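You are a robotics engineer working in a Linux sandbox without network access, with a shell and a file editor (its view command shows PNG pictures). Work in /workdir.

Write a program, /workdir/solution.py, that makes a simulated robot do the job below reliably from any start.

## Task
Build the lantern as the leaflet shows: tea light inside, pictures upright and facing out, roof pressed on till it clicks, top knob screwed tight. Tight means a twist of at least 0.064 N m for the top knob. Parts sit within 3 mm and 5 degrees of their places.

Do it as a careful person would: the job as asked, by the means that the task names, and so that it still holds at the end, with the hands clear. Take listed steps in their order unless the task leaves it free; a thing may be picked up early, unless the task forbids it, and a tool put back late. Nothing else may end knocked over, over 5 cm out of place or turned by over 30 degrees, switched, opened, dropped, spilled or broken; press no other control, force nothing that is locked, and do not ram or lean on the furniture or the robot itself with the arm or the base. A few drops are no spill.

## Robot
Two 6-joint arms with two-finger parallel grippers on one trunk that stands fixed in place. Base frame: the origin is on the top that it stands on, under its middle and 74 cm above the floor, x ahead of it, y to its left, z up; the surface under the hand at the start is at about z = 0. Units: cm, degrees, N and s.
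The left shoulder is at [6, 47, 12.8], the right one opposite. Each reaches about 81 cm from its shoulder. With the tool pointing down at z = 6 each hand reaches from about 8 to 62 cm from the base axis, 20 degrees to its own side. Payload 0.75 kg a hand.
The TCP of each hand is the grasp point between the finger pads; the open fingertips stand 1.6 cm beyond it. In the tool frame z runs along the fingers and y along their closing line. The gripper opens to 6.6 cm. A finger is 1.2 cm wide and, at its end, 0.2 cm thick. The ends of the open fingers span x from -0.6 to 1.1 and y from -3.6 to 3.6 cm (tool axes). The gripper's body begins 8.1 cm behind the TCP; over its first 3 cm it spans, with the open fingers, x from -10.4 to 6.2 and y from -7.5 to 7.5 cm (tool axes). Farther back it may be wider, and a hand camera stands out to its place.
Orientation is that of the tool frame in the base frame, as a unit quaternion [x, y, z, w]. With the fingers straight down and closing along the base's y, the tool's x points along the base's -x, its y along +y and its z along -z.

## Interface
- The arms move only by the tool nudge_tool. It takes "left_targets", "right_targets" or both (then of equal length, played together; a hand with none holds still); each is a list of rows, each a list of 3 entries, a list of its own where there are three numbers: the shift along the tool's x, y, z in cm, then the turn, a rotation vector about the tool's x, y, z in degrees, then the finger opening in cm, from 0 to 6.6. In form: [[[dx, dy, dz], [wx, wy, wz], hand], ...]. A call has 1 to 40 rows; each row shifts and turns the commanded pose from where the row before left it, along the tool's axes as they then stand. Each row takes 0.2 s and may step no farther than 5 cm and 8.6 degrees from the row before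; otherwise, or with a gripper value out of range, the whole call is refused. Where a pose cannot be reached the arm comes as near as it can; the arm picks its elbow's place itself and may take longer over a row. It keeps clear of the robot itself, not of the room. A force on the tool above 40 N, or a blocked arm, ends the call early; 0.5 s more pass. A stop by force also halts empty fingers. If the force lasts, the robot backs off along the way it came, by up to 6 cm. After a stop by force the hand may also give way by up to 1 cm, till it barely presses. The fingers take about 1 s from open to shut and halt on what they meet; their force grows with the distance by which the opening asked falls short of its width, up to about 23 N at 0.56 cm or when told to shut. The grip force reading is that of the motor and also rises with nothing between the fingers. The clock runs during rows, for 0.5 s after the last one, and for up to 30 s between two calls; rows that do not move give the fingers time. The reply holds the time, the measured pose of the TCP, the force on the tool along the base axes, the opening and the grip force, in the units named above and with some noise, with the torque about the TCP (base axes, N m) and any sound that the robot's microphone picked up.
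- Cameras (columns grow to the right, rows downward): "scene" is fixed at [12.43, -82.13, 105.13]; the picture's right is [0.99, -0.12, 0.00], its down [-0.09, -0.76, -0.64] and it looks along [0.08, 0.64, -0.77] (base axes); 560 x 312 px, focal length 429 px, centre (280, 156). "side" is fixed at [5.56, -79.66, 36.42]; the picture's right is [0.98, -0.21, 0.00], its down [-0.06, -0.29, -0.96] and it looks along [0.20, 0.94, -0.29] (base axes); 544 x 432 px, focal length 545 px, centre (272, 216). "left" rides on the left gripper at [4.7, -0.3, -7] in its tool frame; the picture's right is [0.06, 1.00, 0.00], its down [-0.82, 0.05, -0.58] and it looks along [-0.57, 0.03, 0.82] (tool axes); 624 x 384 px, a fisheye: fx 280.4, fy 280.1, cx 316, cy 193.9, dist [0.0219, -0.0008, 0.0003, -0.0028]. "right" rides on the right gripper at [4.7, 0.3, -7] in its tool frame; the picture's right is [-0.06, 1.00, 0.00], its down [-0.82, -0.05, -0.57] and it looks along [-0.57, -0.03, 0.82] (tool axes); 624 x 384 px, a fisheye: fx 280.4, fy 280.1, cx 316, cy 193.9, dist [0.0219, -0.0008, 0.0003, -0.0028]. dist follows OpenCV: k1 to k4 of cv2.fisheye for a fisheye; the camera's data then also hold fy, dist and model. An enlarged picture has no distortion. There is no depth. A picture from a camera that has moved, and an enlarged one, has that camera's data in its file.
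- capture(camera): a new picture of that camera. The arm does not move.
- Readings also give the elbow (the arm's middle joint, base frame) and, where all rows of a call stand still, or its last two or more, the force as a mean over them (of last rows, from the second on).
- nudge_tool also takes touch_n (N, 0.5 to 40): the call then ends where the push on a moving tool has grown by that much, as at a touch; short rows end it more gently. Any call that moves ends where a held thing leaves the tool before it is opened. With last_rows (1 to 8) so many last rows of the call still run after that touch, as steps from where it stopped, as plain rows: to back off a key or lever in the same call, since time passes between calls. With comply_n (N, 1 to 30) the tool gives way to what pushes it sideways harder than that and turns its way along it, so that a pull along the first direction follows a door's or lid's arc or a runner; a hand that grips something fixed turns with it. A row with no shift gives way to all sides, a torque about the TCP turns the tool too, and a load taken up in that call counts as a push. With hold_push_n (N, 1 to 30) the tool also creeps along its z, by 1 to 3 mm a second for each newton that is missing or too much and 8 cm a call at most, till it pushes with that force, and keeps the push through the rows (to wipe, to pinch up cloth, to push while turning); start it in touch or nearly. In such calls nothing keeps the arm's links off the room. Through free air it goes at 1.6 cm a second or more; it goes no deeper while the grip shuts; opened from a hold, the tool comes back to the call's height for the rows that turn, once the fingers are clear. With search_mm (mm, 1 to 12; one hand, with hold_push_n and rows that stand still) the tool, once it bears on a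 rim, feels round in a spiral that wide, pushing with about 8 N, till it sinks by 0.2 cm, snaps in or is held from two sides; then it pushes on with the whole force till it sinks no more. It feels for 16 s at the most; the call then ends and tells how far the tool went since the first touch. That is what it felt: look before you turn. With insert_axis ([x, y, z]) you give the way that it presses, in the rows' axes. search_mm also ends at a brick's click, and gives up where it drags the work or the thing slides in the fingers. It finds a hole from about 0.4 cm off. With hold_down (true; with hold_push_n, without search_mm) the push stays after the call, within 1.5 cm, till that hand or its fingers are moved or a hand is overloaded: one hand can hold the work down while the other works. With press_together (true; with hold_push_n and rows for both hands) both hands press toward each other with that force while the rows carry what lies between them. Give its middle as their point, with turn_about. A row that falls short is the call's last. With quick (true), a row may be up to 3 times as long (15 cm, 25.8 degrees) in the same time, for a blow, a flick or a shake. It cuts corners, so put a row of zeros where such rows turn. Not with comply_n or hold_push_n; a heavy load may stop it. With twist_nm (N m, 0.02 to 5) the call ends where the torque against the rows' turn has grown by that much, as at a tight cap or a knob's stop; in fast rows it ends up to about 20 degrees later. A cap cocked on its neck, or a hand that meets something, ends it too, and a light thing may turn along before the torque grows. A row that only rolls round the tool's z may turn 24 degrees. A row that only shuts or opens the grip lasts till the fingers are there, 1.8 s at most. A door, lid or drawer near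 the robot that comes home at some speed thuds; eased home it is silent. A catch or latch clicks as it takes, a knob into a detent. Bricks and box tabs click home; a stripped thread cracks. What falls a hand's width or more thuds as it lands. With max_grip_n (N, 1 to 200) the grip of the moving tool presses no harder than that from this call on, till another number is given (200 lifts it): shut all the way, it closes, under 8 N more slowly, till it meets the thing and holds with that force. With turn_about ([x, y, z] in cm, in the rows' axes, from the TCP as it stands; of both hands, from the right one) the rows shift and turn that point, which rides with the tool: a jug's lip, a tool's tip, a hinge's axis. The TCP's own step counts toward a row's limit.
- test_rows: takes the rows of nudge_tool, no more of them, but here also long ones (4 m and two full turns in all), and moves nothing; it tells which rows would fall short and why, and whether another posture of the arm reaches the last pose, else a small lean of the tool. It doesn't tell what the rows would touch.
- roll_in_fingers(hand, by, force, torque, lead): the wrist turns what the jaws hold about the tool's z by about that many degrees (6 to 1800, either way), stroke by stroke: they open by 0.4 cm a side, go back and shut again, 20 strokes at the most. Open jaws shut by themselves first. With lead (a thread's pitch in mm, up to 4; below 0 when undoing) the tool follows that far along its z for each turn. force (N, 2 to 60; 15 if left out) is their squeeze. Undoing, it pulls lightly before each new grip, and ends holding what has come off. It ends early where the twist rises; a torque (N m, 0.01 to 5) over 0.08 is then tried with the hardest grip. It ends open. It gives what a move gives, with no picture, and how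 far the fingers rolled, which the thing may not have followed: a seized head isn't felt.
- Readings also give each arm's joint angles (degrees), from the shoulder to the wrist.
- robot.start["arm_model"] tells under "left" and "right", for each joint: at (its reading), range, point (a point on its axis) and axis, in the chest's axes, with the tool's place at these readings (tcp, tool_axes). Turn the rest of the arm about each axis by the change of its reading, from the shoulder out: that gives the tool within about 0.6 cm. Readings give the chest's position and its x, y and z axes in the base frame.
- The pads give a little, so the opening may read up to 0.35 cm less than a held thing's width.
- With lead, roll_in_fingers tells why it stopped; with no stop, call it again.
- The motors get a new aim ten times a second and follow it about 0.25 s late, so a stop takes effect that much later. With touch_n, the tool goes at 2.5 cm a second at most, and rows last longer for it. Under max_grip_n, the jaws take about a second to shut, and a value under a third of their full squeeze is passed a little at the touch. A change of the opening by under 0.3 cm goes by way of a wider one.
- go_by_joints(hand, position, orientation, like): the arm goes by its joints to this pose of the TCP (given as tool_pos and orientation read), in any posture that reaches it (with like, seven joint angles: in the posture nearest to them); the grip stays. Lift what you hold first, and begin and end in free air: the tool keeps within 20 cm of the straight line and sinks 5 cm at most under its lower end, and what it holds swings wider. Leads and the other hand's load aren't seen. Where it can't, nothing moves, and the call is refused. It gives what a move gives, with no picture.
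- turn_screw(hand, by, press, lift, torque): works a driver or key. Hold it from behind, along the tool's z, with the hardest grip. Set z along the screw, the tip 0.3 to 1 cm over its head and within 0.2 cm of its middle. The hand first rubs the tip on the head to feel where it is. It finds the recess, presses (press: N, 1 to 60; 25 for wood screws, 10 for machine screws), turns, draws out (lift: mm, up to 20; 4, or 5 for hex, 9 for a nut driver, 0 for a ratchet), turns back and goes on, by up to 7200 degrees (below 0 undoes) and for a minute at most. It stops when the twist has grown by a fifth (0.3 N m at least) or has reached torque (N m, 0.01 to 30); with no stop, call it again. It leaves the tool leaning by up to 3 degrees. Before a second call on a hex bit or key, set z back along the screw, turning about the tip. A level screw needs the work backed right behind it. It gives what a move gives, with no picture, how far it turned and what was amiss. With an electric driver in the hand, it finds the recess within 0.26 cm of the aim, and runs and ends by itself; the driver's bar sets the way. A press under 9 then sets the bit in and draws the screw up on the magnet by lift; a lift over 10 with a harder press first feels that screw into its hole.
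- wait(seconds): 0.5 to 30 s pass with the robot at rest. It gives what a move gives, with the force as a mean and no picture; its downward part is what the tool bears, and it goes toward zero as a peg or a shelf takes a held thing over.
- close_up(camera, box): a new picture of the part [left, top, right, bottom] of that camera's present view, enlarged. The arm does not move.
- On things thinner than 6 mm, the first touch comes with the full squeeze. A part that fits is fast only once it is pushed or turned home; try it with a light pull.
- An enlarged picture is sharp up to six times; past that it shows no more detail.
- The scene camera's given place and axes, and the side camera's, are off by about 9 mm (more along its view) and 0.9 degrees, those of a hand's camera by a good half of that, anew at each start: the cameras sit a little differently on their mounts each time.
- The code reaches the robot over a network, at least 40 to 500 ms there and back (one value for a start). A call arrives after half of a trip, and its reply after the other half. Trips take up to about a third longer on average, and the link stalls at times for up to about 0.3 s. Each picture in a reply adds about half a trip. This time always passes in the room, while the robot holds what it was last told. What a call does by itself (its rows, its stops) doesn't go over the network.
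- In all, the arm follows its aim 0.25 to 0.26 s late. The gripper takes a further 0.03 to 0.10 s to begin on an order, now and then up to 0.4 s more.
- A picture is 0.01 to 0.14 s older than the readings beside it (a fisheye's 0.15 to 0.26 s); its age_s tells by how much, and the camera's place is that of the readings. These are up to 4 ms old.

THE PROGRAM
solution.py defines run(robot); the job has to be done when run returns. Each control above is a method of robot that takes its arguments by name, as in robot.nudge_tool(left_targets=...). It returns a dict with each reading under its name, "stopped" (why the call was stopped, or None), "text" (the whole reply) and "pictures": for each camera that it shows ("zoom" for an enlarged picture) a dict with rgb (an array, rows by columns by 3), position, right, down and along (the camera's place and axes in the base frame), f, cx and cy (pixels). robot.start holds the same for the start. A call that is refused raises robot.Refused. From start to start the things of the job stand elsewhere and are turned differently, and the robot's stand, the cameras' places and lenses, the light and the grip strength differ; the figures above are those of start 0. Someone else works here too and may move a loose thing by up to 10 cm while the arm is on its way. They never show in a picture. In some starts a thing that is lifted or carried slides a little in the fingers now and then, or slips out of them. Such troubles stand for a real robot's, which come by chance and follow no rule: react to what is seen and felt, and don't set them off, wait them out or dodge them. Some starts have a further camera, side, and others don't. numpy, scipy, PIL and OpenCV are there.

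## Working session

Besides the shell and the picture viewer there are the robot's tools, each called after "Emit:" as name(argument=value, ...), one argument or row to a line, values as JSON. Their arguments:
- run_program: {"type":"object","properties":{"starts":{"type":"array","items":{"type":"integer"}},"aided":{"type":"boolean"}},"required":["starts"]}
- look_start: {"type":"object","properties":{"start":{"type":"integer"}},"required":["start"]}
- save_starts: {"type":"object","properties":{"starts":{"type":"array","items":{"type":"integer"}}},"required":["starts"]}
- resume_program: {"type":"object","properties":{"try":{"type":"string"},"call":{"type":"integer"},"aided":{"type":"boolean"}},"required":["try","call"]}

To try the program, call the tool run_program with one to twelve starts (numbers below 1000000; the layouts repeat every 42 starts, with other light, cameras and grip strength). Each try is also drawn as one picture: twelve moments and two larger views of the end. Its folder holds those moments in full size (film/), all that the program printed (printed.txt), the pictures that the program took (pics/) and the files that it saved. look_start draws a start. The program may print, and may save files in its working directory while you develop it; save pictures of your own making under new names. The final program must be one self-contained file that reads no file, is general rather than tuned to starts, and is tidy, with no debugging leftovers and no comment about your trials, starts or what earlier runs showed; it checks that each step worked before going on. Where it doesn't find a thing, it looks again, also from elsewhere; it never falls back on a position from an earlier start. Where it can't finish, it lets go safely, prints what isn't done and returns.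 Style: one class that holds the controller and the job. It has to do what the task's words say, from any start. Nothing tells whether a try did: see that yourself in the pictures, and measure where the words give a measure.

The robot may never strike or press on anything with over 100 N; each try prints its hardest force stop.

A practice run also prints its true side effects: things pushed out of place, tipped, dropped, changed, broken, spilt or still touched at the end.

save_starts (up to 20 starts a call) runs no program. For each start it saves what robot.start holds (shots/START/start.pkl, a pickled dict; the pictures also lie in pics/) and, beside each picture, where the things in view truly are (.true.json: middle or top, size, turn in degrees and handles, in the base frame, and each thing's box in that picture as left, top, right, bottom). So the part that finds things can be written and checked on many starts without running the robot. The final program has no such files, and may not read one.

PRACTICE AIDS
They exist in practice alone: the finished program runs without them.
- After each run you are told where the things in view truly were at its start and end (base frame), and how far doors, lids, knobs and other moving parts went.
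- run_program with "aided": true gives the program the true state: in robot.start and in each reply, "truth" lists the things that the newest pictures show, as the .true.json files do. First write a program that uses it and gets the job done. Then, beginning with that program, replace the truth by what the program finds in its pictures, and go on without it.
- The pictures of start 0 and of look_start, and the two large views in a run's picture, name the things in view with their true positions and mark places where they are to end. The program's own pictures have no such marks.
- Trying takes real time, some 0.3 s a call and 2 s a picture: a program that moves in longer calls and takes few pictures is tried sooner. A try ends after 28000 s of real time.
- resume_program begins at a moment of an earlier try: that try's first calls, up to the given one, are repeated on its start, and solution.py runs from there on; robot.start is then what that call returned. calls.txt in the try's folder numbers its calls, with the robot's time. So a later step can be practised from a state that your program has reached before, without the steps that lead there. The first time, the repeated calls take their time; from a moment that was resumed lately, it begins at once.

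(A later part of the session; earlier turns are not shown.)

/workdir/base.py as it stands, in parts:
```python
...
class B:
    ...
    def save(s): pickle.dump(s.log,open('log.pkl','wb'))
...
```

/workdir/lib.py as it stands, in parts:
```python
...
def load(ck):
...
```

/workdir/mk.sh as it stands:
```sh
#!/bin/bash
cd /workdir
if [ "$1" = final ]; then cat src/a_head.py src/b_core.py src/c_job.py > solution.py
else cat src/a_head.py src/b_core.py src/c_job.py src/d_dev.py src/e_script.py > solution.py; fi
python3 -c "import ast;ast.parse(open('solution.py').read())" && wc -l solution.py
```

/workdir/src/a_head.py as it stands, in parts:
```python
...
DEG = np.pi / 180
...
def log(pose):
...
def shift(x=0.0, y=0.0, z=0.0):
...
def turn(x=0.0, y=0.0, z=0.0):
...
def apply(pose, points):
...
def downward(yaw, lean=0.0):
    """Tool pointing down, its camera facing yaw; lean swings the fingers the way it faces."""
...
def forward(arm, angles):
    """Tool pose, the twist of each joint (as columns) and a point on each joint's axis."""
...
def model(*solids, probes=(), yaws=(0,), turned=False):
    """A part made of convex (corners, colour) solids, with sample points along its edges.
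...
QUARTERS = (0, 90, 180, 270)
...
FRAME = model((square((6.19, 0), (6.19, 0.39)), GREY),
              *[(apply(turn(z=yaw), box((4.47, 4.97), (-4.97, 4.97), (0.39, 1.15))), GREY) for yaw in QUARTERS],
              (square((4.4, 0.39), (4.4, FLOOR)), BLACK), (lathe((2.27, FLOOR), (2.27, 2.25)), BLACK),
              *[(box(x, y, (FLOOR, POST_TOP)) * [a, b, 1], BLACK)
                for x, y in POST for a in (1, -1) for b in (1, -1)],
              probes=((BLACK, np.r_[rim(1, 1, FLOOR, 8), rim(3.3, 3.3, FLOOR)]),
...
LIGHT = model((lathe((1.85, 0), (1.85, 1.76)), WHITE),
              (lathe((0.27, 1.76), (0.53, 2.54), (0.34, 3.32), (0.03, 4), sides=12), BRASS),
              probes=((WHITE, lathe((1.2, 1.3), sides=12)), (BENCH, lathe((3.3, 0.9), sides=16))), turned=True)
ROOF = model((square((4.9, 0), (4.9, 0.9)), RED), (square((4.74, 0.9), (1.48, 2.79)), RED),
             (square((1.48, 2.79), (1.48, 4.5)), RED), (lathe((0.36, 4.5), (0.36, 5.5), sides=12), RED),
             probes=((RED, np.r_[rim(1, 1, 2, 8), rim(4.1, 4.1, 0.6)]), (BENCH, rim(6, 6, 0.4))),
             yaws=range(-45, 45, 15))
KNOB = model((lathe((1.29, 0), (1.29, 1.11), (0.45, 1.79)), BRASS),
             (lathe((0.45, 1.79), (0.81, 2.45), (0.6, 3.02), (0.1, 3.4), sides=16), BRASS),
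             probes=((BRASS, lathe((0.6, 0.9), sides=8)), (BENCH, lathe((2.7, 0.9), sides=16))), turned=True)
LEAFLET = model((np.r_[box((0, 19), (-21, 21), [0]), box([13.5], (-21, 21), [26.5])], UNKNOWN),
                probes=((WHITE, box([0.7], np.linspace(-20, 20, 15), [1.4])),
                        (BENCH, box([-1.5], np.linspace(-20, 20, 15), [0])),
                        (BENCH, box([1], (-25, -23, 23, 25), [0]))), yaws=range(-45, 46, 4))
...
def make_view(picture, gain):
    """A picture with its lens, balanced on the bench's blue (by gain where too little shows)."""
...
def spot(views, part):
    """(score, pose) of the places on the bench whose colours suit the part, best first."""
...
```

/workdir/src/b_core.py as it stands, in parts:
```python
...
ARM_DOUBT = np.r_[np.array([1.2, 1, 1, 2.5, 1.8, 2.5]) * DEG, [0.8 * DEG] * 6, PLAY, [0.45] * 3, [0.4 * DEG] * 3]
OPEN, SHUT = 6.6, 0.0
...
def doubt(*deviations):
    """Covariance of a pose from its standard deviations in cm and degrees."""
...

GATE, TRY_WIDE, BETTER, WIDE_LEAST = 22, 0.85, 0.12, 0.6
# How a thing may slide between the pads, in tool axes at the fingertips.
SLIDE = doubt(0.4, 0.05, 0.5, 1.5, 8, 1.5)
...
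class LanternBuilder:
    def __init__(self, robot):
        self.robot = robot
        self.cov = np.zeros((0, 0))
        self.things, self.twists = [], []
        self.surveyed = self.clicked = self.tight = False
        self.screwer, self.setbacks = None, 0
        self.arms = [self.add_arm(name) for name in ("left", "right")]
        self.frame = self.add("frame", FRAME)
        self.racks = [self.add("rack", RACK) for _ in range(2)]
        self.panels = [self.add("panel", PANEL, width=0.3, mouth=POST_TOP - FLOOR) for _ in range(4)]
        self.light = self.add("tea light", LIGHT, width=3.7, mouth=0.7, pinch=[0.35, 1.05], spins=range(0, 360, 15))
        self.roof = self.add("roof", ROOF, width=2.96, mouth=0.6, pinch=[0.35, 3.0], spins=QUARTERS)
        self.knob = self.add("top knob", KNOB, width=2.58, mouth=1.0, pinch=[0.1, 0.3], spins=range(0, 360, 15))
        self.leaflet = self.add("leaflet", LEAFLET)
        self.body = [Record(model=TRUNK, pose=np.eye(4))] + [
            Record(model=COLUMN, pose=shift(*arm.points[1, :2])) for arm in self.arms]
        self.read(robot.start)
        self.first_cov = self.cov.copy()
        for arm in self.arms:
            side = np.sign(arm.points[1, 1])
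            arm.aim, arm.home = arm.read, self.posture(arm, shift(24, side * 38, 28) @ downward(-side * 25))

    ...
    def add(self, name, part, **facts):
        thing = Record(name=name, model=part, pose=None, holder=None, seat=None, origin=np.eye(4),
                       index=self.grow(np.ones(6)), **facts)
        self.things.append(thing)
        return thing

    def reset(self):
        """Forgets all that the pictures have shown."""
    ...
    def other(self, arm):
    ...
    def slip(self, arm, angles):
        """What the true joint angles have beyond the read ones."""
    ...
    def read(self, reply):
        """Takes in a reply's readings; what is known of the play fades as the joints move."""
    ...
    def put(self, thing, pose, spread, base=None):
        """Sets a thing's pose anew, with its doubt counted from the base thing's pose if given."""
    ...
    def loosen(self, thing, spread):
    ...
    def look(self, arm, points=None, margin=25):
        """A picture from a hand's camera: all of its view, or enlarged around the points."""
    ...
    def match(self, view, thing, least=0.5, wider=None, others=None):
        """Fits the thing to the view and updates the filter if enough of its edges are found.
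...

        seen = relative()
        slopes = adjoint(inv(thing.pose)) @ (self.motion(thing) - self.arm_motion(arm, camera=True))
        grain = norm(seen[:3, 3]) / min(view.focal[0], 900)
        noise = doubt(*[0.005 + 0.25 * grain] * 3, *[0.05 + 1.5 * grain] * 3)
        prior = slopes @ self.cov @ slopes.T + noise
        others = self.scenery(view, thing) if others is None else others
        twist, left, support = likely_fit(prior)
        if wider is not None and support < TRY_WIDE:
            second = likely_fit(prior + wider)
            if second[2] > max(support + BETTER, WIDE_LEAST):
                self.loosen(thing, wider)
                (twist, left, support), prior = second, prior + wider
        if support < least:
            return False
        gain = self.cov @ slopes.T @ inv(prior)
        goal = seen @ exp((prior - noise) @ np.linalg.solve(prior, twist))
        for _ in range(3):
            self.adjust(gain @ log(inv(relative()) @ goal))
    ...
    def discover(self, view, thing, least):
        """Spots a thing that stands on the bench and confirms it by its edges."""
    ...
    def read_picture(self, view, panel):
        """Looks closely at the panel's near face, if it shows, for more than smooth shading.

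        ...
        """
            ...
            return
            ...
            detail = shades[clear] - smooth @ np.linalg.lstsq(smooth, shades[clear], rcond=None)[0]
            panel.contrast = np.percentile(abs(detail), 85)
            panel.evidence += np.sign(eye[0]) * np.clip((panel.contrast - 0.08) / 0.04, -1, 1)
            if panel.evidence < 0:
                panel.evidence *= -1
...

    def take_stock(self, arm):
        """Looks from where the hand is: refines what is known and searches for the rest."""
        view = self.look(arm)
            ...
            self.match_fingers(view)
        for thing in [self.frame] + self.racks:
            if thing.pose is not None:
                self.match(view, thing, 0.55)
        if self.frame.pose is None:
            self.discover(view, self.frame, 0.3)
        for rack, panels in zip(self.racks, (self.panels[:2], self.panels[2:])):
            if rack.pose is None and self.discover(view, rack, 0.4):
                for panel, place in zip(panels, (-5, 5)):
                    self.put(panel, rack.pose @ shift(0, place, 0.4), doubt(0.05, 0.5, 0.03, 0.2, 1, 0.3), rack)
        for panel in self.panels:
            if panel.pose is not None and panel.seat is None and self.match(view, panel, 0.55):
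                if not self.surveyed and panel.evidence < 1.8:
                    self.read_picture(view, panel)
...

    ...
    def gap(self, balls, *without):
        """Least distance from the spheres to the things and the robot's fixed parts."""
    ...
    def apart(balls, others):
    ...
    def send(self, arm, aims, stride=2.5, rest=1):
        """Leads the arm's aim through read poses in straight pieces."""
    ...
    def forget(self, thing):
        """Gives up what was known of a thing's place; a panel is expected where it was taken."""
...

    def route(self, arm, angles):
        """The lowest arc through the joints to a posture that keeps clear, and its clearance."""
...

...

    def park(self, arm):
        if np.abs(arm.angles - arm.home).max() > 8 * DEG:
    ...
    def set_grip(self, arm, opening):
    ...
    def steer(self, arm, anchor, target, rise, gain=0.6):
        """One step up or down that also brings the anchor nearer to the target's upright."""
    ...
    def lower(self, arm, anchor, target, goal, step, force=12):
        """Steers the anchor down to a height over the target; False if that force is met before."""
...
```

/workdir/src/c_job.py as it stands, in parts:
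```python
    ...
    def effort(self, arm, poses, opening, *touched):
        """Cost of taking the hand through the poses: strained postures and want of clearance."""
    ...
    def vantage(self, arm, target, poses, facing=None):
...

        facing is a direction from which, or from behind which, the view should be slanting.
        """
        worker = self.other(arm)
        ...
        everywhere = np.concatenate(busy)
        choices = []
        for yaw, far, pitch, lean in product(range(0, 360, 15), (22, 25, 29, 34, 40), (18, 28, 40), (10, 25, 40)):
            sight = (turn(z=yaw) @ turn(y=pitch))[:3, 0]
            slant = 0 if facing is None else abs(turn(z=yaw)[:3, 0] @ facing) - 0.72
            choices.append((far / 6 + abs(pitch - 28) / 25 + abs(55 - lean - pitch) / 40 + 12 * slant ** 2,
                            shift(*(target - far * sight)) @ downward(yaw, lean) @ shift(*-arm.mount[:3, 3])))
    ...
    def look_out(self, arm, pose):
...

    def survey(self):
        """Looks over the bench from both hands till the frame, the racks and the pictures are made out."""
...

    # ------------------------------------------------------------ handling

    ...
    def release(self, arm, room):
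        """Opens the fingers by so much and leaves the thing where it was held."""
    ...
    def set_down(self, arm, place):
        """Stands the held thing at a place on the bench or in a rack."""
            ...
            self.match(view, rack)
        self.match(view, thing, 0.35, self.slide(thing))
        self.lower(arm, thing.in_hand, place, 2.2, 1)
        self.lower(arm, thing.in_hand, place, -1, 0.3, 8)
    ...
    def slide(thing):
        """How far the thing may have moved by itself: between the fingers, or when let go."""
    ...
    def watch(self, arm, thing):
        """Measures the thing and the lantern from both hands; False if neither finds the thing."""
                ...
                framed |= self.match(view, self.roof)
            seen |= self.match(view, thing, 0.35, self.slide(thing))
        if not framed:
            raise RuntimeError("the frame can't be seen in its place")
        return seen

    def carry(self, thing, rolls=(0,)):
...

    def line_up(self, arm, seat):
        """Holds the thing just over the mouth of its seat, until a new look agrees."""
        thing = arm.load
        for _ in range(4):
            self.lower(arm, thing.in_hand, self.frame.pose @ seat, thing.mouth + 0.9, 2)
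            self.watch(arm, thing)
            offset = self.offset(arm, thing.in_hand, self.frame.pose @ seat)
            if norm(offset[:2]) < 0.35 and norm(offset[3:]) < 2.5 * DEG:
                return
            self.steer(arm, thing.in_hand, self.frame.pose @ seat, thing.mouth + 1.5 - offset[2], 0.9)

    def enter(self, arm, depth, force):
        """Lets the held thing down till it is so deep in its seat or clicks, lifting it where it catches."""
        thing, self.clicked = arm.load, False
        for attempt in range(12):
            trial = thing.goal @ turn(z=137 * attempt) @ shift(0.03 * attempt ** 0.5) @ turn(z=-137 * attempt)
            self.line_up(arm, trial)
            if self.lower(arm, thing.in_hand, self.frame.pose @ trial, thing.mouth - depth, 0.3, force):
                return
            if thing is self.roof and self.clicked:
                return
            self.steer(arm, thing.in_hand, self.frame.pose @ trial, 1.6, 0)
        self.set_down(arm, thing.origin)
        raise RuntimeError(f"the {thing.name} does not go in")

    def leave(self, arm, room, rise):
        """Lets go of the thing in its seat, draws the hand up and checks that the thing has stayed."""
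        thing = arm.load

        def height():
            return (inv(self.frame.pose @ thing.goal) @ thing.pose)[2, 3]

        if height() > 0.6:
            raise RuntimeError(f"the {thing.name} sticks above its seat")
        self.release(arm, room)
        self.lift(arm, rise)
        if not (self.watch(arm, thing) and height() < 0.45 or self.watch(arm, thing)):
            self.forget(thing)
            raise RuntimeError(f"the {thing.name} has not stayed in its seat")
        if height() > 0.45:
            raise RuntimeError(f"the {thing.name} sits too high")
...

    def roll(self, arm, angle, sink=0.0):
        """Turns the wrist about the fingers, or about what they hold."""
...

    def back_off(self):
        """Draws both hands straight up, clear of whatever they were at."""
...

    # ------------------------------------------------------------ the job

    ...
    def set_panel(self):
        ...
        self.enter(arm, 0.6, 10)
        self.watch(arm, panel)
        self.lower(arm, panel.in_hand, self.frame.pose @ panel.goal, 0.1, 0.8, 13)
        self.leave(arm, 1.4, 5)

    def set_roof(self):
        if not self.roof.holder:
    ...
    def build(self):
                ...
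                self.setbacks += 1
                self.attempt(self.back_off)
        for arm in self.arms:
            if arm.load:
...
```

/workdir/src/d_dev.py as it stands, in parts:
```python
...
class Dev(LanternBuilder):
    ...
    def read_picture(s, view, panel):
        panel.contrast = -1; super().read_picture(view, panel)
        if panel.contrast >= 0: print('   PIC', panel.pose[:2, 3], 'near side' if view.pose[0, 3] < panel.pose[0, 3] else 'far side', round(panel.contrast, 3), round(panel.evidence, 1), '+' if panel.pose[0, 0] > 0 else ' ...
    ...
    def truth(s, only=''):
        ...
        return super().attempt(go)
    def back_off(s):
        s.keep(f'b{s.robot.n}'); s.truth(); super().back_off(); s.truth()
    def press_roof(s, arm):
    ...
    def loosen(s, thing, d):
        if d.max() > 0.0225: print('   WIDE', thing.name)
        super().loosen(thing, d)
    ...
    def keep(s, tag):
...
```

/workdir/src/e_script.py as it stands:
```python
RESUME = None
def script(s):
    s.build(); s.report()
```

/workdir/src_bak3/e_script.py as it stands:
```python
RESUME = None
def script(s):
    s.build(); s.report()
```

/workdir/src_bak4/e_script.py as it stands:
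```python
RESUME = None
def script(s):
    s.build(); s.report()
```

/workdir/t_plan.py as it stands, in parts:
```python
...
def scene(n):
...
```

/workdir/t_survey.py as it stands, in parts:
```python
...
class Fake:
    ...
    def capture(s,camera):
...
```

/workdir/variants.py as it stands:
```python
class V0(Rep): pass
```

View /tmp/v.png

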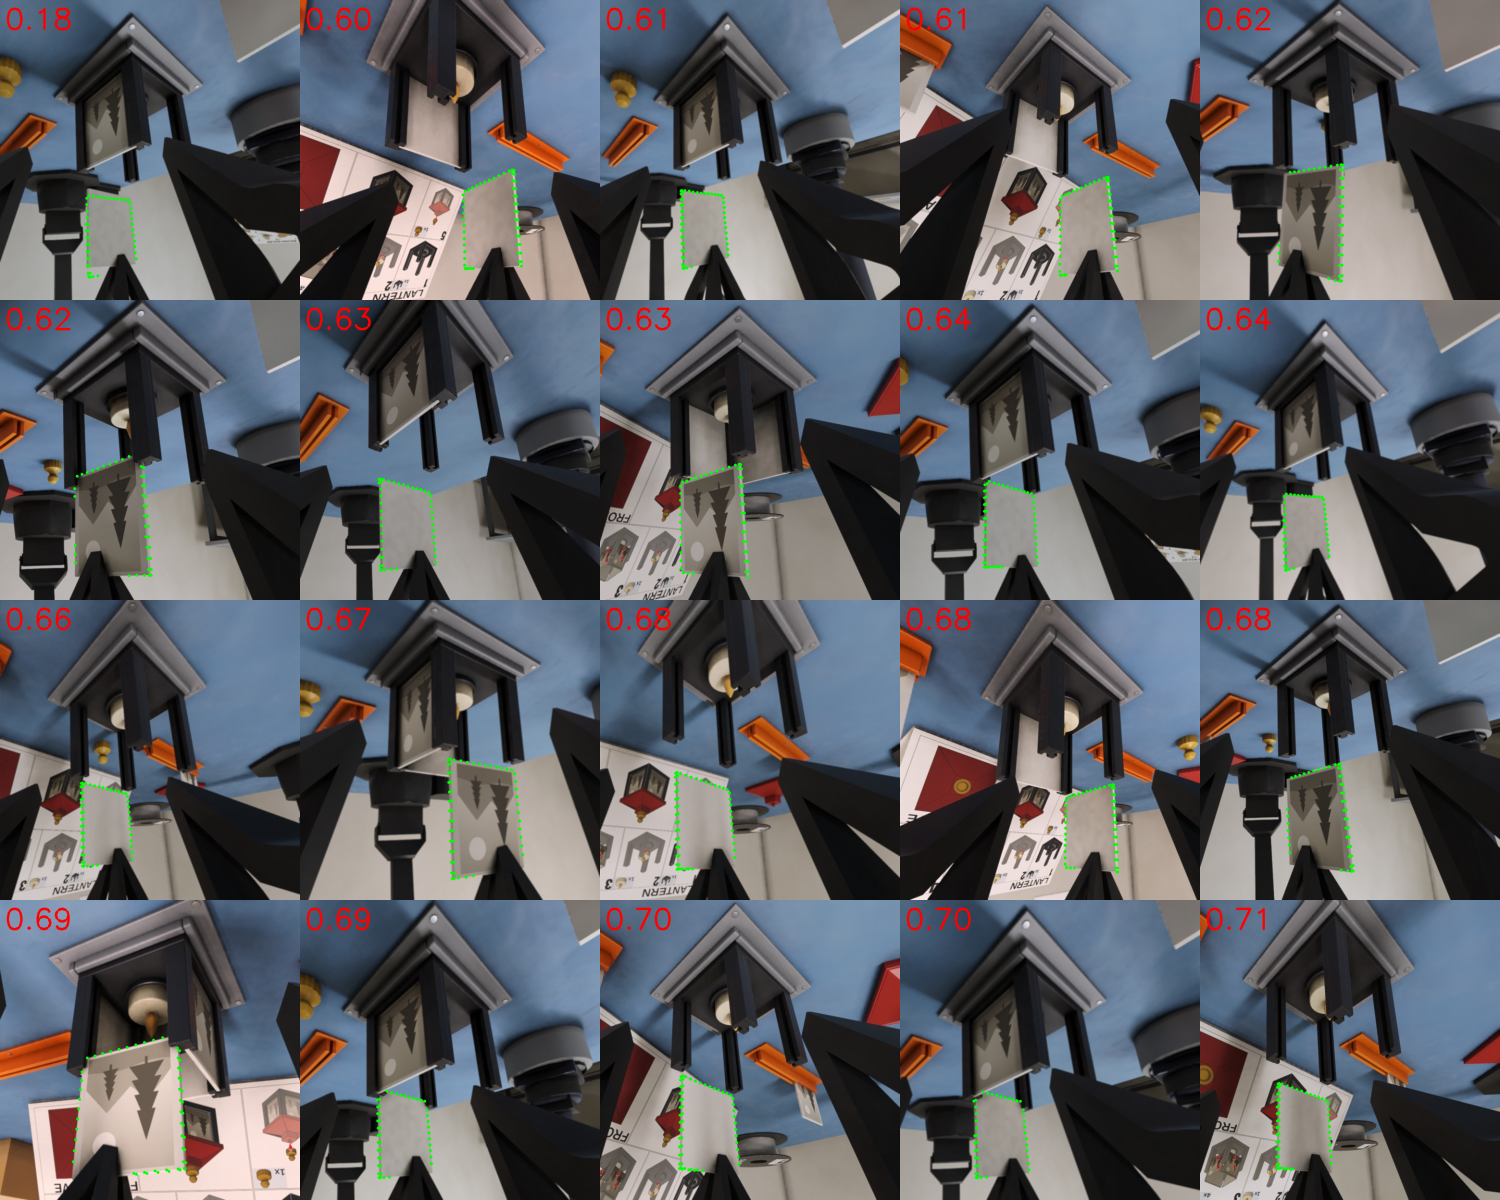

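```bash
cd /workdir && cat > an21.py <<'E'
exec(open('lib.py').read())
import json,glob
res={}
for k in range(40):
    st=pickle.load(open(f'shots/{k}/start.pkl','rb')); tr=json.load(open(glob.glob(f'shots/{k}/pics/*scene.true.json')[0])); tr=tr if isinstance(tr,list) else tr['things']
    v=make_view(st['pictures']['scene'],np.ones(3,np.float32))
    for name,m in(('tea light',LIGHT),('roof',ROOF),('knob',KNOB),('frame',FRAME)):
        t=[x for x in tr if name in x['name']]
        c=spot([v],m); d=[round(norm(p[:2,3]-t[0]['centre'][:2]),1) if t else -1 for sc,p in c]
        hit=[i for i,x in enumerate(d) if 0<=x<5]
        res.setdefault(name,[]).append((hit[0] if hit else '-' if t else 'h',len(c)))
for k,v in res.items(): print(k,''.join(str(a) for a,b in v),''.join(str(b) for a,b in v))
E
python3 an21.py
```

```text
tea light 000-0-0000-0--000000-0000000-0-0000002-0 4444444444444444444444444444444444444404
roof 000000-00000000000000000000-0000-00-00-0 1111111111111111111111111111111101111201
knob 00000100000010-00000000-000000000-000--0 1324344333312114133241104444444322244303
frame 000000000000000000000-0h00000000000h00-0 2221221122112111112122122111211111121101
```

```bash
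cd /workdir && python3 - <<'E'
def sub(f,a,b):
    s=open(f).read(); assert s.count(a)==1,(f,a,s.count(a)); open(f,'w').write(s.replace(a,b))
def between(f,a,b,new):
    s=open(f).read(); i=s.index(a); j=s.index(b,i); open(f,'w').write(s[:i]+new+s[j:])
A,B,C,D='src/a_head.py','src/b_core.py','src/c_job.py','src/d_dev.py'
sub(B,'GATE, TRY_WIDE, BETTER, WIDE_LEAST = 22, 0.85, 0.12, 0.6\n','''# A fit farther than this from what the filter expects (squared standard deviations) is not believed.
GATE = 22
''')
sub(B,'support < TRY_WIDE','support < 0.85'); sub(B,'max(support + BETTER, WIDE_LEAST)','max(support + 0.12, 0.6)')
sub(B,'''        for thing in [self.frame] + self.racks:
            if thing.pose is not None:
                self.match(view, thing, 0.55)
        if self.frame.pose is None:
            self.discover(view, self.frame, 0.3)
        for rack, panels in zip(self.racks, (self.panels[:2], self.panels[2:])):
''','''        if self.frame.pose is None:
            view.framed = self.discover(view, self.frame, 0.3)
        else:
            view.framed = self.match(view, self.frame, 0.55)
        for rack in self.racks:
            if rack.pose is not None:
                self.match(view, rack, 0.55)
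        for rack, panels in zip(self.racks, (self.panels[:2], self.panels[2:])):
''')
sub(B,'''            panel.contrast = np.percentile(abs(detail), 85)
            panel.evidence += np.sign(eye[0]) * np.clip((panel.contrast - 0.08) / 0.04, -1, 1)
''','''            contrast = np.percentile(abs(detail), 85)
            panel.evidence += np.sign(eye[0]) * np.clip((contrast - 0.08) / 0.04, -1, 1)
''')
between(D,"        panel.contrast = -1;","    def route(","""        n = s.robot.n; super().read_picture(view, panel)
        if s.robot.n > n: print('   PIC', panel.pose[:2, 3], 'near side' if view.pose[0, 3] < panel.pose[0, 3] else 'far side', round(panel.evidence, 1), '+' if panel.pose[0, 0] > 0 else '-')
""")
between(B,'    def route(self','    def park(self','''    def clearance(self, arm, angles):
        """How far the arm and its load keep from the bench and all on it, and from the other arm."""
        partner = self.other(arm)
        pose, balls = self.balls(arm, angles, arm.opening)
        if arm.load:
            corners = apply(pose @ arm.load.in_hand, arm.load.model.corners)
            balls = np.r_[np.c_[corners, np.zeros(len(corners))], balls]
        return (min(self.gap(balls), (balls[:, 2] - balls[:, 3]).min()),
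                self.apart(balls, self.balls(partner, partner.angles, partner.opening)[1]))

    def route(self, arm, angles):
        """The lowest arc through the joints to a posture that keeps clear, and what room it has to spare."""
        shares = np.linspace(0, 1, int(np.abs(angles - arm.angles).max() / (5 * DEG)) + 6)
        best = None
        for lift in (0, 5, 10, 16, 24, 34):
            arc = np.outer(np.sin(np.pi * shares) ** 0.7, [0, -lift, 0, 0, 0.6 * lift, 0]) * DEG
            path = np.clip(arm.angles + np.outer(shares, angles - arm.angles) + arc, *(arm.limits + [[0.03], [-0.03]]))
            gaps, aparts = np.transpose([self.clearance(arm, step) for step in path])
            spare = min((gaps - np.interp(shares, (0, 0.3, 0.7, 1), np.minimum(3, (gaps[0], 3, 3, gaps[-1])))).min(),
                        (aparts - np.interp(shares, (0, 0.3, 0.7, 1), (min(4, aparts[0]), 4, 4, 3))).min())
            if best is None or spare > best[1] + 0.2:
                best = path[1:], spare
            if spare > -0.4:
                break
        return best

    def travel(self, arm, angles):
        """Goes to a posture through free air; the other arm makes way if it has to."""
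        if angles is None:
            raise RuntimeError(f"the {arm.name} arm can't reach")
        path, spare = self.route(arm, angles)
        partner = self.other(arm)
        if spare < -0.4 and not partner.load and angles is not arm.home:
            self.park(partner)
            path, spare = self.route(arm, angles)
        self.send(arm, [shift(z=0.3) @ forward(arm, step)[0] for step in path], stride=3.5, rest=2)

''')
sub(C,'''        choices = []
        for yaw, far, pitch, lean in product(range(0, 360, 15), (22, 25, 29, 34, 40), (18, 28, 40), (10, 25, 40)):
''','''        choices, steep = [], 28 if facing is None else 40
        for yaw, far, pitch, lean in product(range(0, 360, 15), (22, 25, 29, 34, 40), (18, 28, 40), (10, 25, 40)):
''')
sub(C,'abs(pitch - 28) / 25','abs(pitch - steep) / 12')
sub(C,'''        facing is a direction from which, or from behind which, the view should be slanting.
''','''        A panel, whose face looks along facing, is best seen aslant and steeply, against the bench.
''')
between(C,'    def survey(self','    # ------------------------------------------------------------ handling','''    def look_at(self, place, arms, yaws=range(0, 360, 45)):
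        """Takes stock from the easiest pose that shows the place between the fingers, if any is in reach."""
        ways = list(product(arms, [place @ turn(z=yaw) @ shift(-11, 0, 22) @ downward(0, 5) for yaw in yaws]))
        costs = [self.effort(arm, [pose], OPEN) + norm(pose[:3, 3] - arm.points[1]) / 100 for arm, pose in ways]
        return self.look_out(*ways[np.argmin(costs)]) if min(costs) < np.inf else None

    def survey(self):
        """Looks over the bench from both hands till the frame, the racks and the pictures are made out."""
        self.reset()
        lookouts = self.lookouts()[0:8:2] + self.lookouts()[1:8:2]
        shots = [(self.look_out(arm, pose), arm.angles)
                 for arm, pose in lookouts[self.setbacks:] + lookouts[:self.setbacks]]
        for view, angles in shots:
            view.pose = forward(view.arm, angles + self.slip(view.arm, angles))[0] @ view.arm.mount
        for _, place in spot([view for view, _ in shots], LEAFLET)[:1]:
            self.put(self.leaflet, place, doubt(1, 1, 0.02, 0.1, 0.1, 2))
        for thing in [self.frame] + self.racks:
            self.find(thing)
        for arm in self.arms:
            views = (self.look_at(self.frame.pose, [arm], yaws) for yaws in (QUARTERS, range(45, 360, 90)))
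            if not any(view and view.framed for view in views):
                raise RuntimeError(f"the {arm.name} hand does not see the frame where it should be")
        for slant, panel in product((0, 25, -25), self.panels):
            if panel.evidence < 0.8:
                self.look_at(panel.pose, self.arms, (slant, slant + 180))
        if min(panel.evidence for panel in self.panels) < 0.8:
            raise RuntimeError("the panels' pictures can't be made out")
        self.surveyed = True

    def find(self, thing):
        """Searches for a thing: where it was last, where the scene camera shows its colours, then all over."""
        if thing.pose is None and thing.origin is not None:
            self.look_at(shift(*thing.origin[:2, 3]), self.arms)
        if thing.pose is None:
            scene = make_view(self.robot.capture(camera="scene")["pictures"]["scene"], np.ones(3, np.float32))
            for _, place in spot([scene], thing.model)[:2]:
                if thing.pose is None:
                    self.look_at(place, self.arms)
        for arm, pose in self.lookouts()[::-1]:
            if thing.pose is None:
                self.look_out(arm, pose)
        if thing.pose is None:
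            raise RuntimeError(f"the {thing.name} can't be found")

''')
sub(B,'origin=np.eye(4),','origin=None,')
sub(C,'self.match(view, thing, 0.35, self.slide(thing))\n        self.lower','self.match(view, thing, wider=self.slide(thing))\n        self.lower')
sub(C,'seen |= self.match(view, thing, 0.35, self.slide(thing))','seen |= self.match(view, thing, wider=self.slide(thing))')
sub(C,'''        if not framed:
            raise''','''        if not framed:
            for camera in self.arms:
                self.loosen(camera, np.diag(ARM_DOUBT / 3) ** 2)
            raise''')
between(C,'    def line_up(self','    def roll(self','''    def line_up(self, arm, seat):
        """Holds the thing just over the mouth of its seat, until a new look agrees."""
        thing = arm.load
        for _ in range(5):
            self.lower(arm, thing.in_hand, self.frame.pose @ seat, thing.mouth + 0.9, 2)
            seen = self.watch(arm, thing)
            offset = self.offset(arm, thing.in_hand, self.frame.pose @ seat)
            if not seen:
                self.loosen(thing, self.slide(thing))
            elif norm(offset[:2]) < 0.35 and norm(offset[3:]) < 2.5 * DEG:
                return
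            self.steer(arm, thing.in_hand, self.frame.pose @ seat, thing.mouth + 1.5 - offset[2], 0.9)

    def enter(self, arm, depth, force):
        """Lets the held thing down till it is seen so deep in its seat or clicks, lifting it where it catches."""
        thing, self.clicked = arm.load, False
        for attempt in range(12):
            trial = thing.goal @ turn(z=137 * attempt) @ shift(0.03 * attempt ** 0.5) @ turn(z=-137 * attempt)
            self.line_up(arm, trial)
            sunk = self.lower(arm, thing.in_hand, self.frame.pose @ trial, thing.mouth - depth, 0.3, force)
            if thing is self.roof and self.clicked:
                return
            if sunk and self.watch(arm, thing):
                offset = self.offset(arm, thing.in_hand, self.frame.pose @ thing.goal)
                if offset[2] < thing.mouth - depth / 2 and norm(offset[:2]) < 0.4:
                    return
            self.steer(arm, thing.in_hand, self.frame.pose @ trial, 1.6, 0)
        self.set_down(arm, thing.origin)
        raise RuntimeError(f"the {thing.name} does not go in")

    def leave(self, arm, room, rise):
        """Lets go of the thing in its seat, draws the hand up and checks that the thing has stayed."""
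        thing = arm.load

        def expect_seated():
            self.put(thing, self.frame.pose @ thing.goal, doubt(0.08, 0.08, 0.06, 0.4, 0.4, 0.4), self.frame)

        self.release(arm, room)
        self.lift(arm, rise)
        for _ in range(2):
            expect_seated()
            seen = self.watch(arm, thing)
            offset = log(inv(self.frame.pose @ thing.goal) @ thing.pose)
            if seen and norm(offset[:3]) < 0.6 and norm(offset[3:5]) < 5 * DEG:
                thing.seat = thing.goal
                expect_seated()
                return
            self.steer(arm, np.eye(4), arm.pose, -0.5)
        if not seen:
            self.forget(thing)
        raise RuntimeError(f"the {thing.name} has not stayed in its seat")

''')
between(C,'    def back_off(self','    # ------------------------------------------------------------ the job','''    def back_off(self, arm):
        """Draws the hand straight up, clear of whatever it was at, and has a look."""
        if not arm.load and arm.grip == SHUT:
            self.set_grip(arm, min(arm.opening + 1.4, OPEN))
        for _ in range(6):
            if self.clearance(arm, arm.angles)[0] < 2.5 or arm.pose[2, 3] < 10:
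                self.lift(arm, 2)
        if not arm.load:
            self.take_stock(arm)

''')
sub(C,'''                self.attempt(self.back_off)
''','''                for arm in self.arms:
                    self.attempt(self.back_off, arm)
''')
sub(C,'''        self.watch(arm, panel)
        self.lower(arm, panel.in_hand, self.frame.pose @ panel.goal, 0.1, 0.8, 13)
''','''        self.lower(arm, panel.in_hand, self.frame.pose @ panel.goal, 0.1, 0.8, 13)
        if self.offset(arm, panel.in_hand, self.frame.pose @ panel.goal)[2] > 1.3:
            raise RuntimeError("the panel sticks in its grooves")
''')
sub(D,'''    def back_off(s):
        s.keep(f'b{s.robot.n}'); s.truth(); super().back_off(); s.truth()''','''    def back_off(s, arm):
        if arm is s.arms[0]: s.keep(f'b{s.robot.n}'); s.truth()
        super().back_off(arm)''')
sub(D,'if d.max() > 0.0225: print("WIDE"' if False else "        if d.max() > 0.0225: print('   WIDE', thing.name)","        if d.max() > 0.0225: print('   WIDE', thing.name)")
E
./mk.sh && grep -n "origin" src/b_core.py src/c_job.py
```

```text
1564 solution.py
src/b_core.py:82:        thing = Record(name=name, model=part, pose=None, holder=None, seat=None, origin=None,
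src/b_core.py:408:            self.put(thing, thing.origin, doubt(0.3, 0.7, 0.1, 1, 2, 1))
src/b_core.py:410:            thing.origin, thing.pose, thing.seat = thing.pose, None, None
src/c_job.py:149:        if thing.pose is None and thing.origin is not None:
src/c_job.py:150:            self.look_at(shift(*thing.origin[:2, 3]), self.arms)
src/c_job.py:170:            thing.origin = thing.pose
src/c_job.py:184:        arm.load, thing.holder, thing.origin = thing, arm, thing.pose
src/c_job.py:310:        self.set_down(arm, thing.origin)
src/c_job.py:505:                self.attempt(self.set_down, arm, arm.load.origin)
```

```bash
cd /workdir && python3 - <<'E'
s=open('src/c_job.py').read(); s=s.replace("            self.steer(arm, np.eye(4), arm.pose, -0.5)\n",""); open('src/c_job.py','w').write(s)
E
./mk.sh; export OMP_NUM_THREADS=1 OPENBLAS_NUM_THREADS=1
(python3 t_survey.py runs/032_start{31,30,19,24,26,27} runs/031_start{4,6,14} | cut -c1-230) & RUNS=$(eval echo runs/032_start{19,26,28,30,33,35} runs/031_start{20,21,7}); python3 t_est.py V0 $RUNS; wait; python3 est_sum.py V0
```

```text
1563 solution.py
start31  out of views | frame 0.3 P 0.2/0/-1.00/+ P 0.2/1/-1.00/- P 0.2/1/-1.00/- P 0.3/1/-1.00/- tea l 0.5 roof 0.6 knob 0.3 | NO 3 5s
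start30  out of views | frame 0.4 P 0.4/2/-1.00/- P 0.4/2/-1.00/- P 0.3/2/-1.00/- P 0.4/1/-1.00/- tea l 0.4 roof -- knob 0.3 | NO 1 5s
start19  out of views | frame 0.7 P 0.7/2/-1.00/- P 0.7/2/-1.00/- P 0.7/2/-1.00/- P 0.8/1/-1.00/- tea l 0.8 roof 0.8 knob 0.6 | NO 2 5s
start24  out of views | frame 0.8 P 0.7/2/-1.00/- P 0.8/1/-1.00/- P 0.8/1/-1.00/- P 0.8/2/-1.00/- tea l 0.8 roof 0.6 knob 0.8 | NO 0 5s
start26  out of views | frame 0.4 P 0.6/2/-1.00/- P 0.7/1/-1.00/- P 0.1/2/-1.00/- P 0.0/1/-1.00/- tea l 0.2 roof -- knob 0.5 | NO 0 5s
start27  out of views | frame 0.2 P 0.2/2/-1.00/- P 0.2/1/-1.00/- P 0.2/1/-1.00/- P 0.3/1/-1.00/- tea l 0.3 roof -- knob 0.4 | NO 1 5s
start4   out of views | frame 1.1 P 0.9/1/-1.00/- P 0.9/1/-1.00/- P 1.4/1/-1.00/- P 1.3/2/-1.00/- tea l 1.5 roof 0.7 knob 1.0 | NO 3 5s
start6   out of views | frame 0.3 P 0.2/2/-1.00/- P 0.1/2/-1.00/- P 0.5/2/-1.00/- P 0.4/2/-1.00/- tea l 0.1 roof 0.2 knob 0.4 | NO 4 5s
start14  out of views | frame 0.3 P 0.4/1/-1.00/- P 0.4/1/-1.00/- P 0.3/0/-1.00/+ P 0.3/0/-1.00/+ tea l 0.1 roof 0.4 knob 0.6 | NO 4 5s
== V0 9 runs; unframed []
  frame     worker  188 NO 2 sup [0.49 0.6  0.74] chi [0. 1. 3. 6.]
  frame     watcher 197 NO 0 sup [0.56 0.64 0.78] chi [0. 1. 3. 4.]
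  tea light worker  55 NO 3 sup [0.7  0.77 0.9 ] chi [ 1.  4. 29. 32.]
  tea light watcher 28 NO 0 sup [0.25 0.46 0.82] chi [ 2. 16. 17. 17.]
  panel     worker  242 NO 0 sup [0.86 0.91 0.98] chi [ 1.  3.  6. 19.]
  panel     watcher 141 NO 1 sup [0.49 0.6  0.8 ] chi [ 0.  4. 14. 16.]
  roof      worker  42 NO 0 sup [0.91 0.94 0.99] chi [ 1.  3.  9. 10.]
  roof      watcher 27 NO 0 sup [0.69 0.71 0.8 ] chi [ 1.  4. 10. 12.]
  top knob  worker  24 NO 0 sup [0.65 0.69 0.88] chi [0. 3. 5. 5.]
  top knob  watcher 6 NO 0 sup [0.69 0.78 0.91] chi [3. 4. 4. 4.]
  ERR tea light held 19 median [-0.021  0.006  0.268] xy [0.052 0.108 0.266] z [0.029 0.084 0.112]
  ERR tea light free 9 median [-0.114 -0.038  0.269] xy [0.123 0.261 0.42 ] z [0.038 0.064 0.132]
  ERR panel     held 107 median [-0.009 -0.017  0.27 ] xy [0.054 0.102 0.356] z [0.029 0.072 0.635]
  ERR panel     free 34 median [-0.011  0.015  0.201] xy [0.072 0.111 0.146] z [0.011 0.037 0.05 ]
  ERR roof      held 14 median [-0.066 -0.048  0.358] xy [0.053 0.095 0.136] z [0.024 0.054 0.083]
  ERR roof      free 6 median [-0.05  -0.007  0.335] xy [0.027 0.057 0.082] z [0.026 0.039 0.049]
```

```bash
cd /workdir && for r in 031_start21 031_start20 032_start26; do V=1 python3 t_est.py V0 runs/$r 2>/dev/null | grep -B7 -A1 "W\[.*tea light" | tail -9; done; python3 - <<'E'
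from PIL import Image
a=Image.open('runs/031_start21/ov/0066_left.jpg'); b=Image.open('runs/031_start21/ov/0067_right.jpg'); c=Image.open('runs/032_start26/ov/0073_left.jpg')
W=Image.new('RGB',(1500,500))
for i,im in enumerate((a,b,c)): W.paste(im.crop((160,120,460,420)).resize((500,500),Image.LANCZOS),(500*i,0))
W.save('/tmp/v.png')
E
```

```text
   W[55] tea light True [ 0.03  0.    1.52  0.32 -0.06  1.27] hand [0.36 0.   2.36] [ -0.37   0.3  -57.29]
   ERR [-0.07 -0.01  0.3 ]
   m[66] l frame     ok sup 0.71 chi 0 [ 0.09  0.05  0.03  0.09 -0.01  0.24]
   m[66] l tea light ok sup 0.96 chi 2 [-0.11 -0.02  0.15 -0.22  0.93  0.  ]
   m[67] r frame     ok sup 0.82 chi 0 [ 0.03  0.   -0.01  0.05  0.01  0.17]
   WIDE tea light
   m[67] r tea light ok sup 0.98 chi 1 [-0.02 -0.15 -0.13  0.57 -1.76  0.  ]
   W[67] tea light True [-0.15 -0.2   0.13  0.34 -0.7   1.61] hand [ 0.4  -0.48 11.89] [  0.76   0.88 -57.28]
   ERR [-0.17 -0.22  0.31]
   m[54] r tea light ok sup 0.97 chi 3 [-0.02  0.01  0.05 -0.01  0.02  0.01]
   W[54] tea light True [-0.09  0.08  1.01  0.7  -0.52 -0.27] hand [0.33 0.02 2.53] [ -0.5   -0.   -57.29]
   ERR [-0.01  0.06  0.19]
   m[66] l frame     ok sup 0.76 chi 0 [ 0.07 -0.02  0.04 -0.27 -0.23 -0.  ]
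   m[66] l tea light ok sup 0.95 chi 1 [-0.05 -0.05  0.1  -0.21  0.53  0.  ]
   m[67] r frame     ok sup 0.76 chi 0 [ 0.07  0.04 -0.07 -0.16 -0.09 -0.26]
   m[67] r tea light ok sup 0.94 chi 15 [ 0.02 -0.06 -0.13  0.05 -0.48 -0.  ]
   W[67] tea light True [-0.06  0.09  0.09  0.16  0.04  0.15] hand [ 0.27 -0.23 12.92] [ -0.1    1.2  -57.28]
   ERR [-0.06 -0.01  0.27]
   W[65] tea light True [-0.11  0.12  0.89  2.32  1.18  0.42] hand [0.33 0.06 2.27] [ -5.85  -2.2  -56.95]
   ERR [0.06 0.03 0.37]
   m[72] r frame     ok sup 0.78 chi 0 [-0.11  0.02 -0.19 -0.02  0.32  0.3 ]
   m[72] r tea light ok sup 0.93 chi 3 [-0.2  -0.09  0.03 -1.56  0.38  0.  ]
   m[73] l frame     ok sup 0.86 chi 4 [ 0.05  0.03 -0.04 -0.11  0.22  0.22]
   WIDE tea light
   m[73] l tea light ok sup 0.94 chi 1 [ 0.17  0.11 -0.19 -1.68  0.82 -0.  ]
   W[73] tea light True [ 0.04  0.08  0.05 -1.11  1.16  0.49] hand [ 1.24  0.05 12.69] [ -6.43   1.24 -56.92]
   ERR [-0.12  0.08  0.23]
```

View /tmp/v.png

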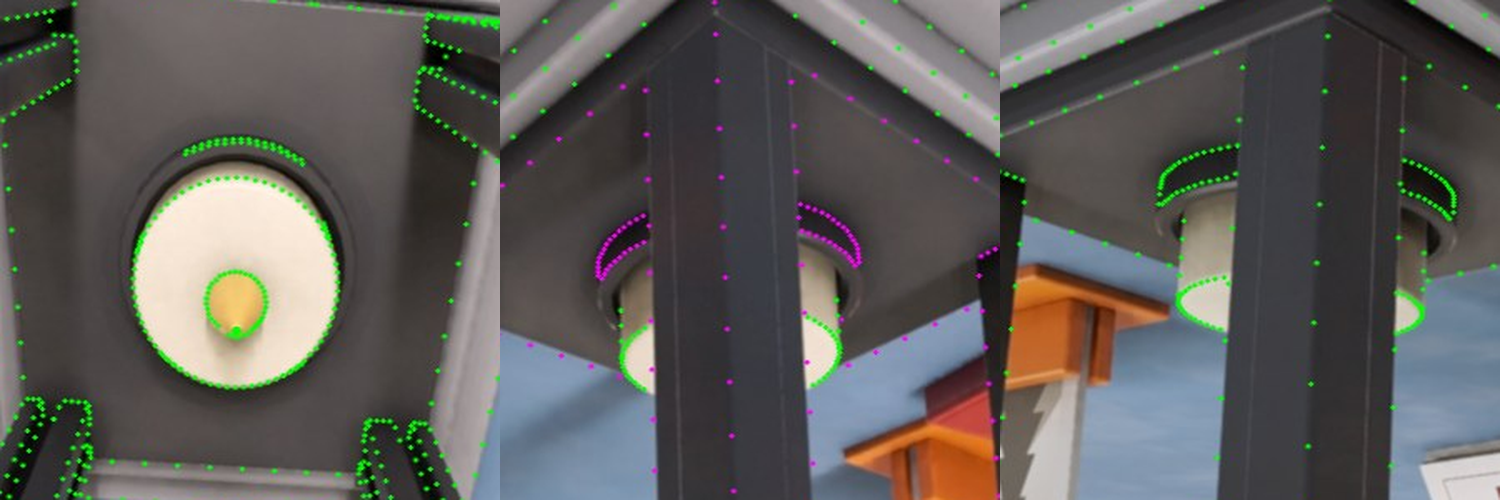

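```bash
cd /workdir && ls && wc -l src/*.py solution.py && cat mk.sh && cat summ.sh && ls runs | tail -20
```

```text
an1.py
an10.py
an11.py
an12.py
an13.py
an14.py
an15.py
an16.py
an17.py
an18.py
an19.py
an2.py
an20.py
an21.py
an3.py
an4.py
an5.py
an6.py
an7.py
an8.py
an9.py
base.py
est_sum.py
geo.py
kin.py
lib.py
mk.sh
ovs.py
pics
plot.py
runs
sheet.py
shots
solution.py
src
src_bak1
src_bak2
src_bak3
src_bak4
start0
summ.sh
t_est.py
t_frame.py
t_pic.py
t_plan.py
t_slide.py
t_spot.py
t_sup.py
t_survey.py
tmp
variants.py
vis0.py
   442 src/a_head.py
   491 src/b_core.py
   511 src/c_job.py
   116 src/d_dev.py
     3 src/e_script.py
  1563 solution.py
  3126 total
#!/bin/bash
cd /workdir
if [ "$1" = final ]; then cat src/a_head.py src/b_core.py src/c_job.py > solution.py
else cat src/a_head.py src/b_core.py src/c_job.py src/d_dev.py src/e_script.py > solution.py; fi
python3 -c "import ast;ast.parse(open('solution.py').read())" && wc -l solution.py
#!/bin/bash
for d in "$@"; do echo "=== $d"; grep -E "Setback|heard|tight True|route spare|press_roof|Not done|is built|Error|^calls|^  \[" $d/log.txt | cut -c1-200 | head -${N:-25}; done
031_start21
031_start22
031_start23
031_start24
031_start25
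031_start4
031_start6
031_start7
032_start19
032_start24
032_start26
032_start27
032_start28
032_start29
032_start30
032_start31
032_start32
032_start33
032_start34
032_start35
```

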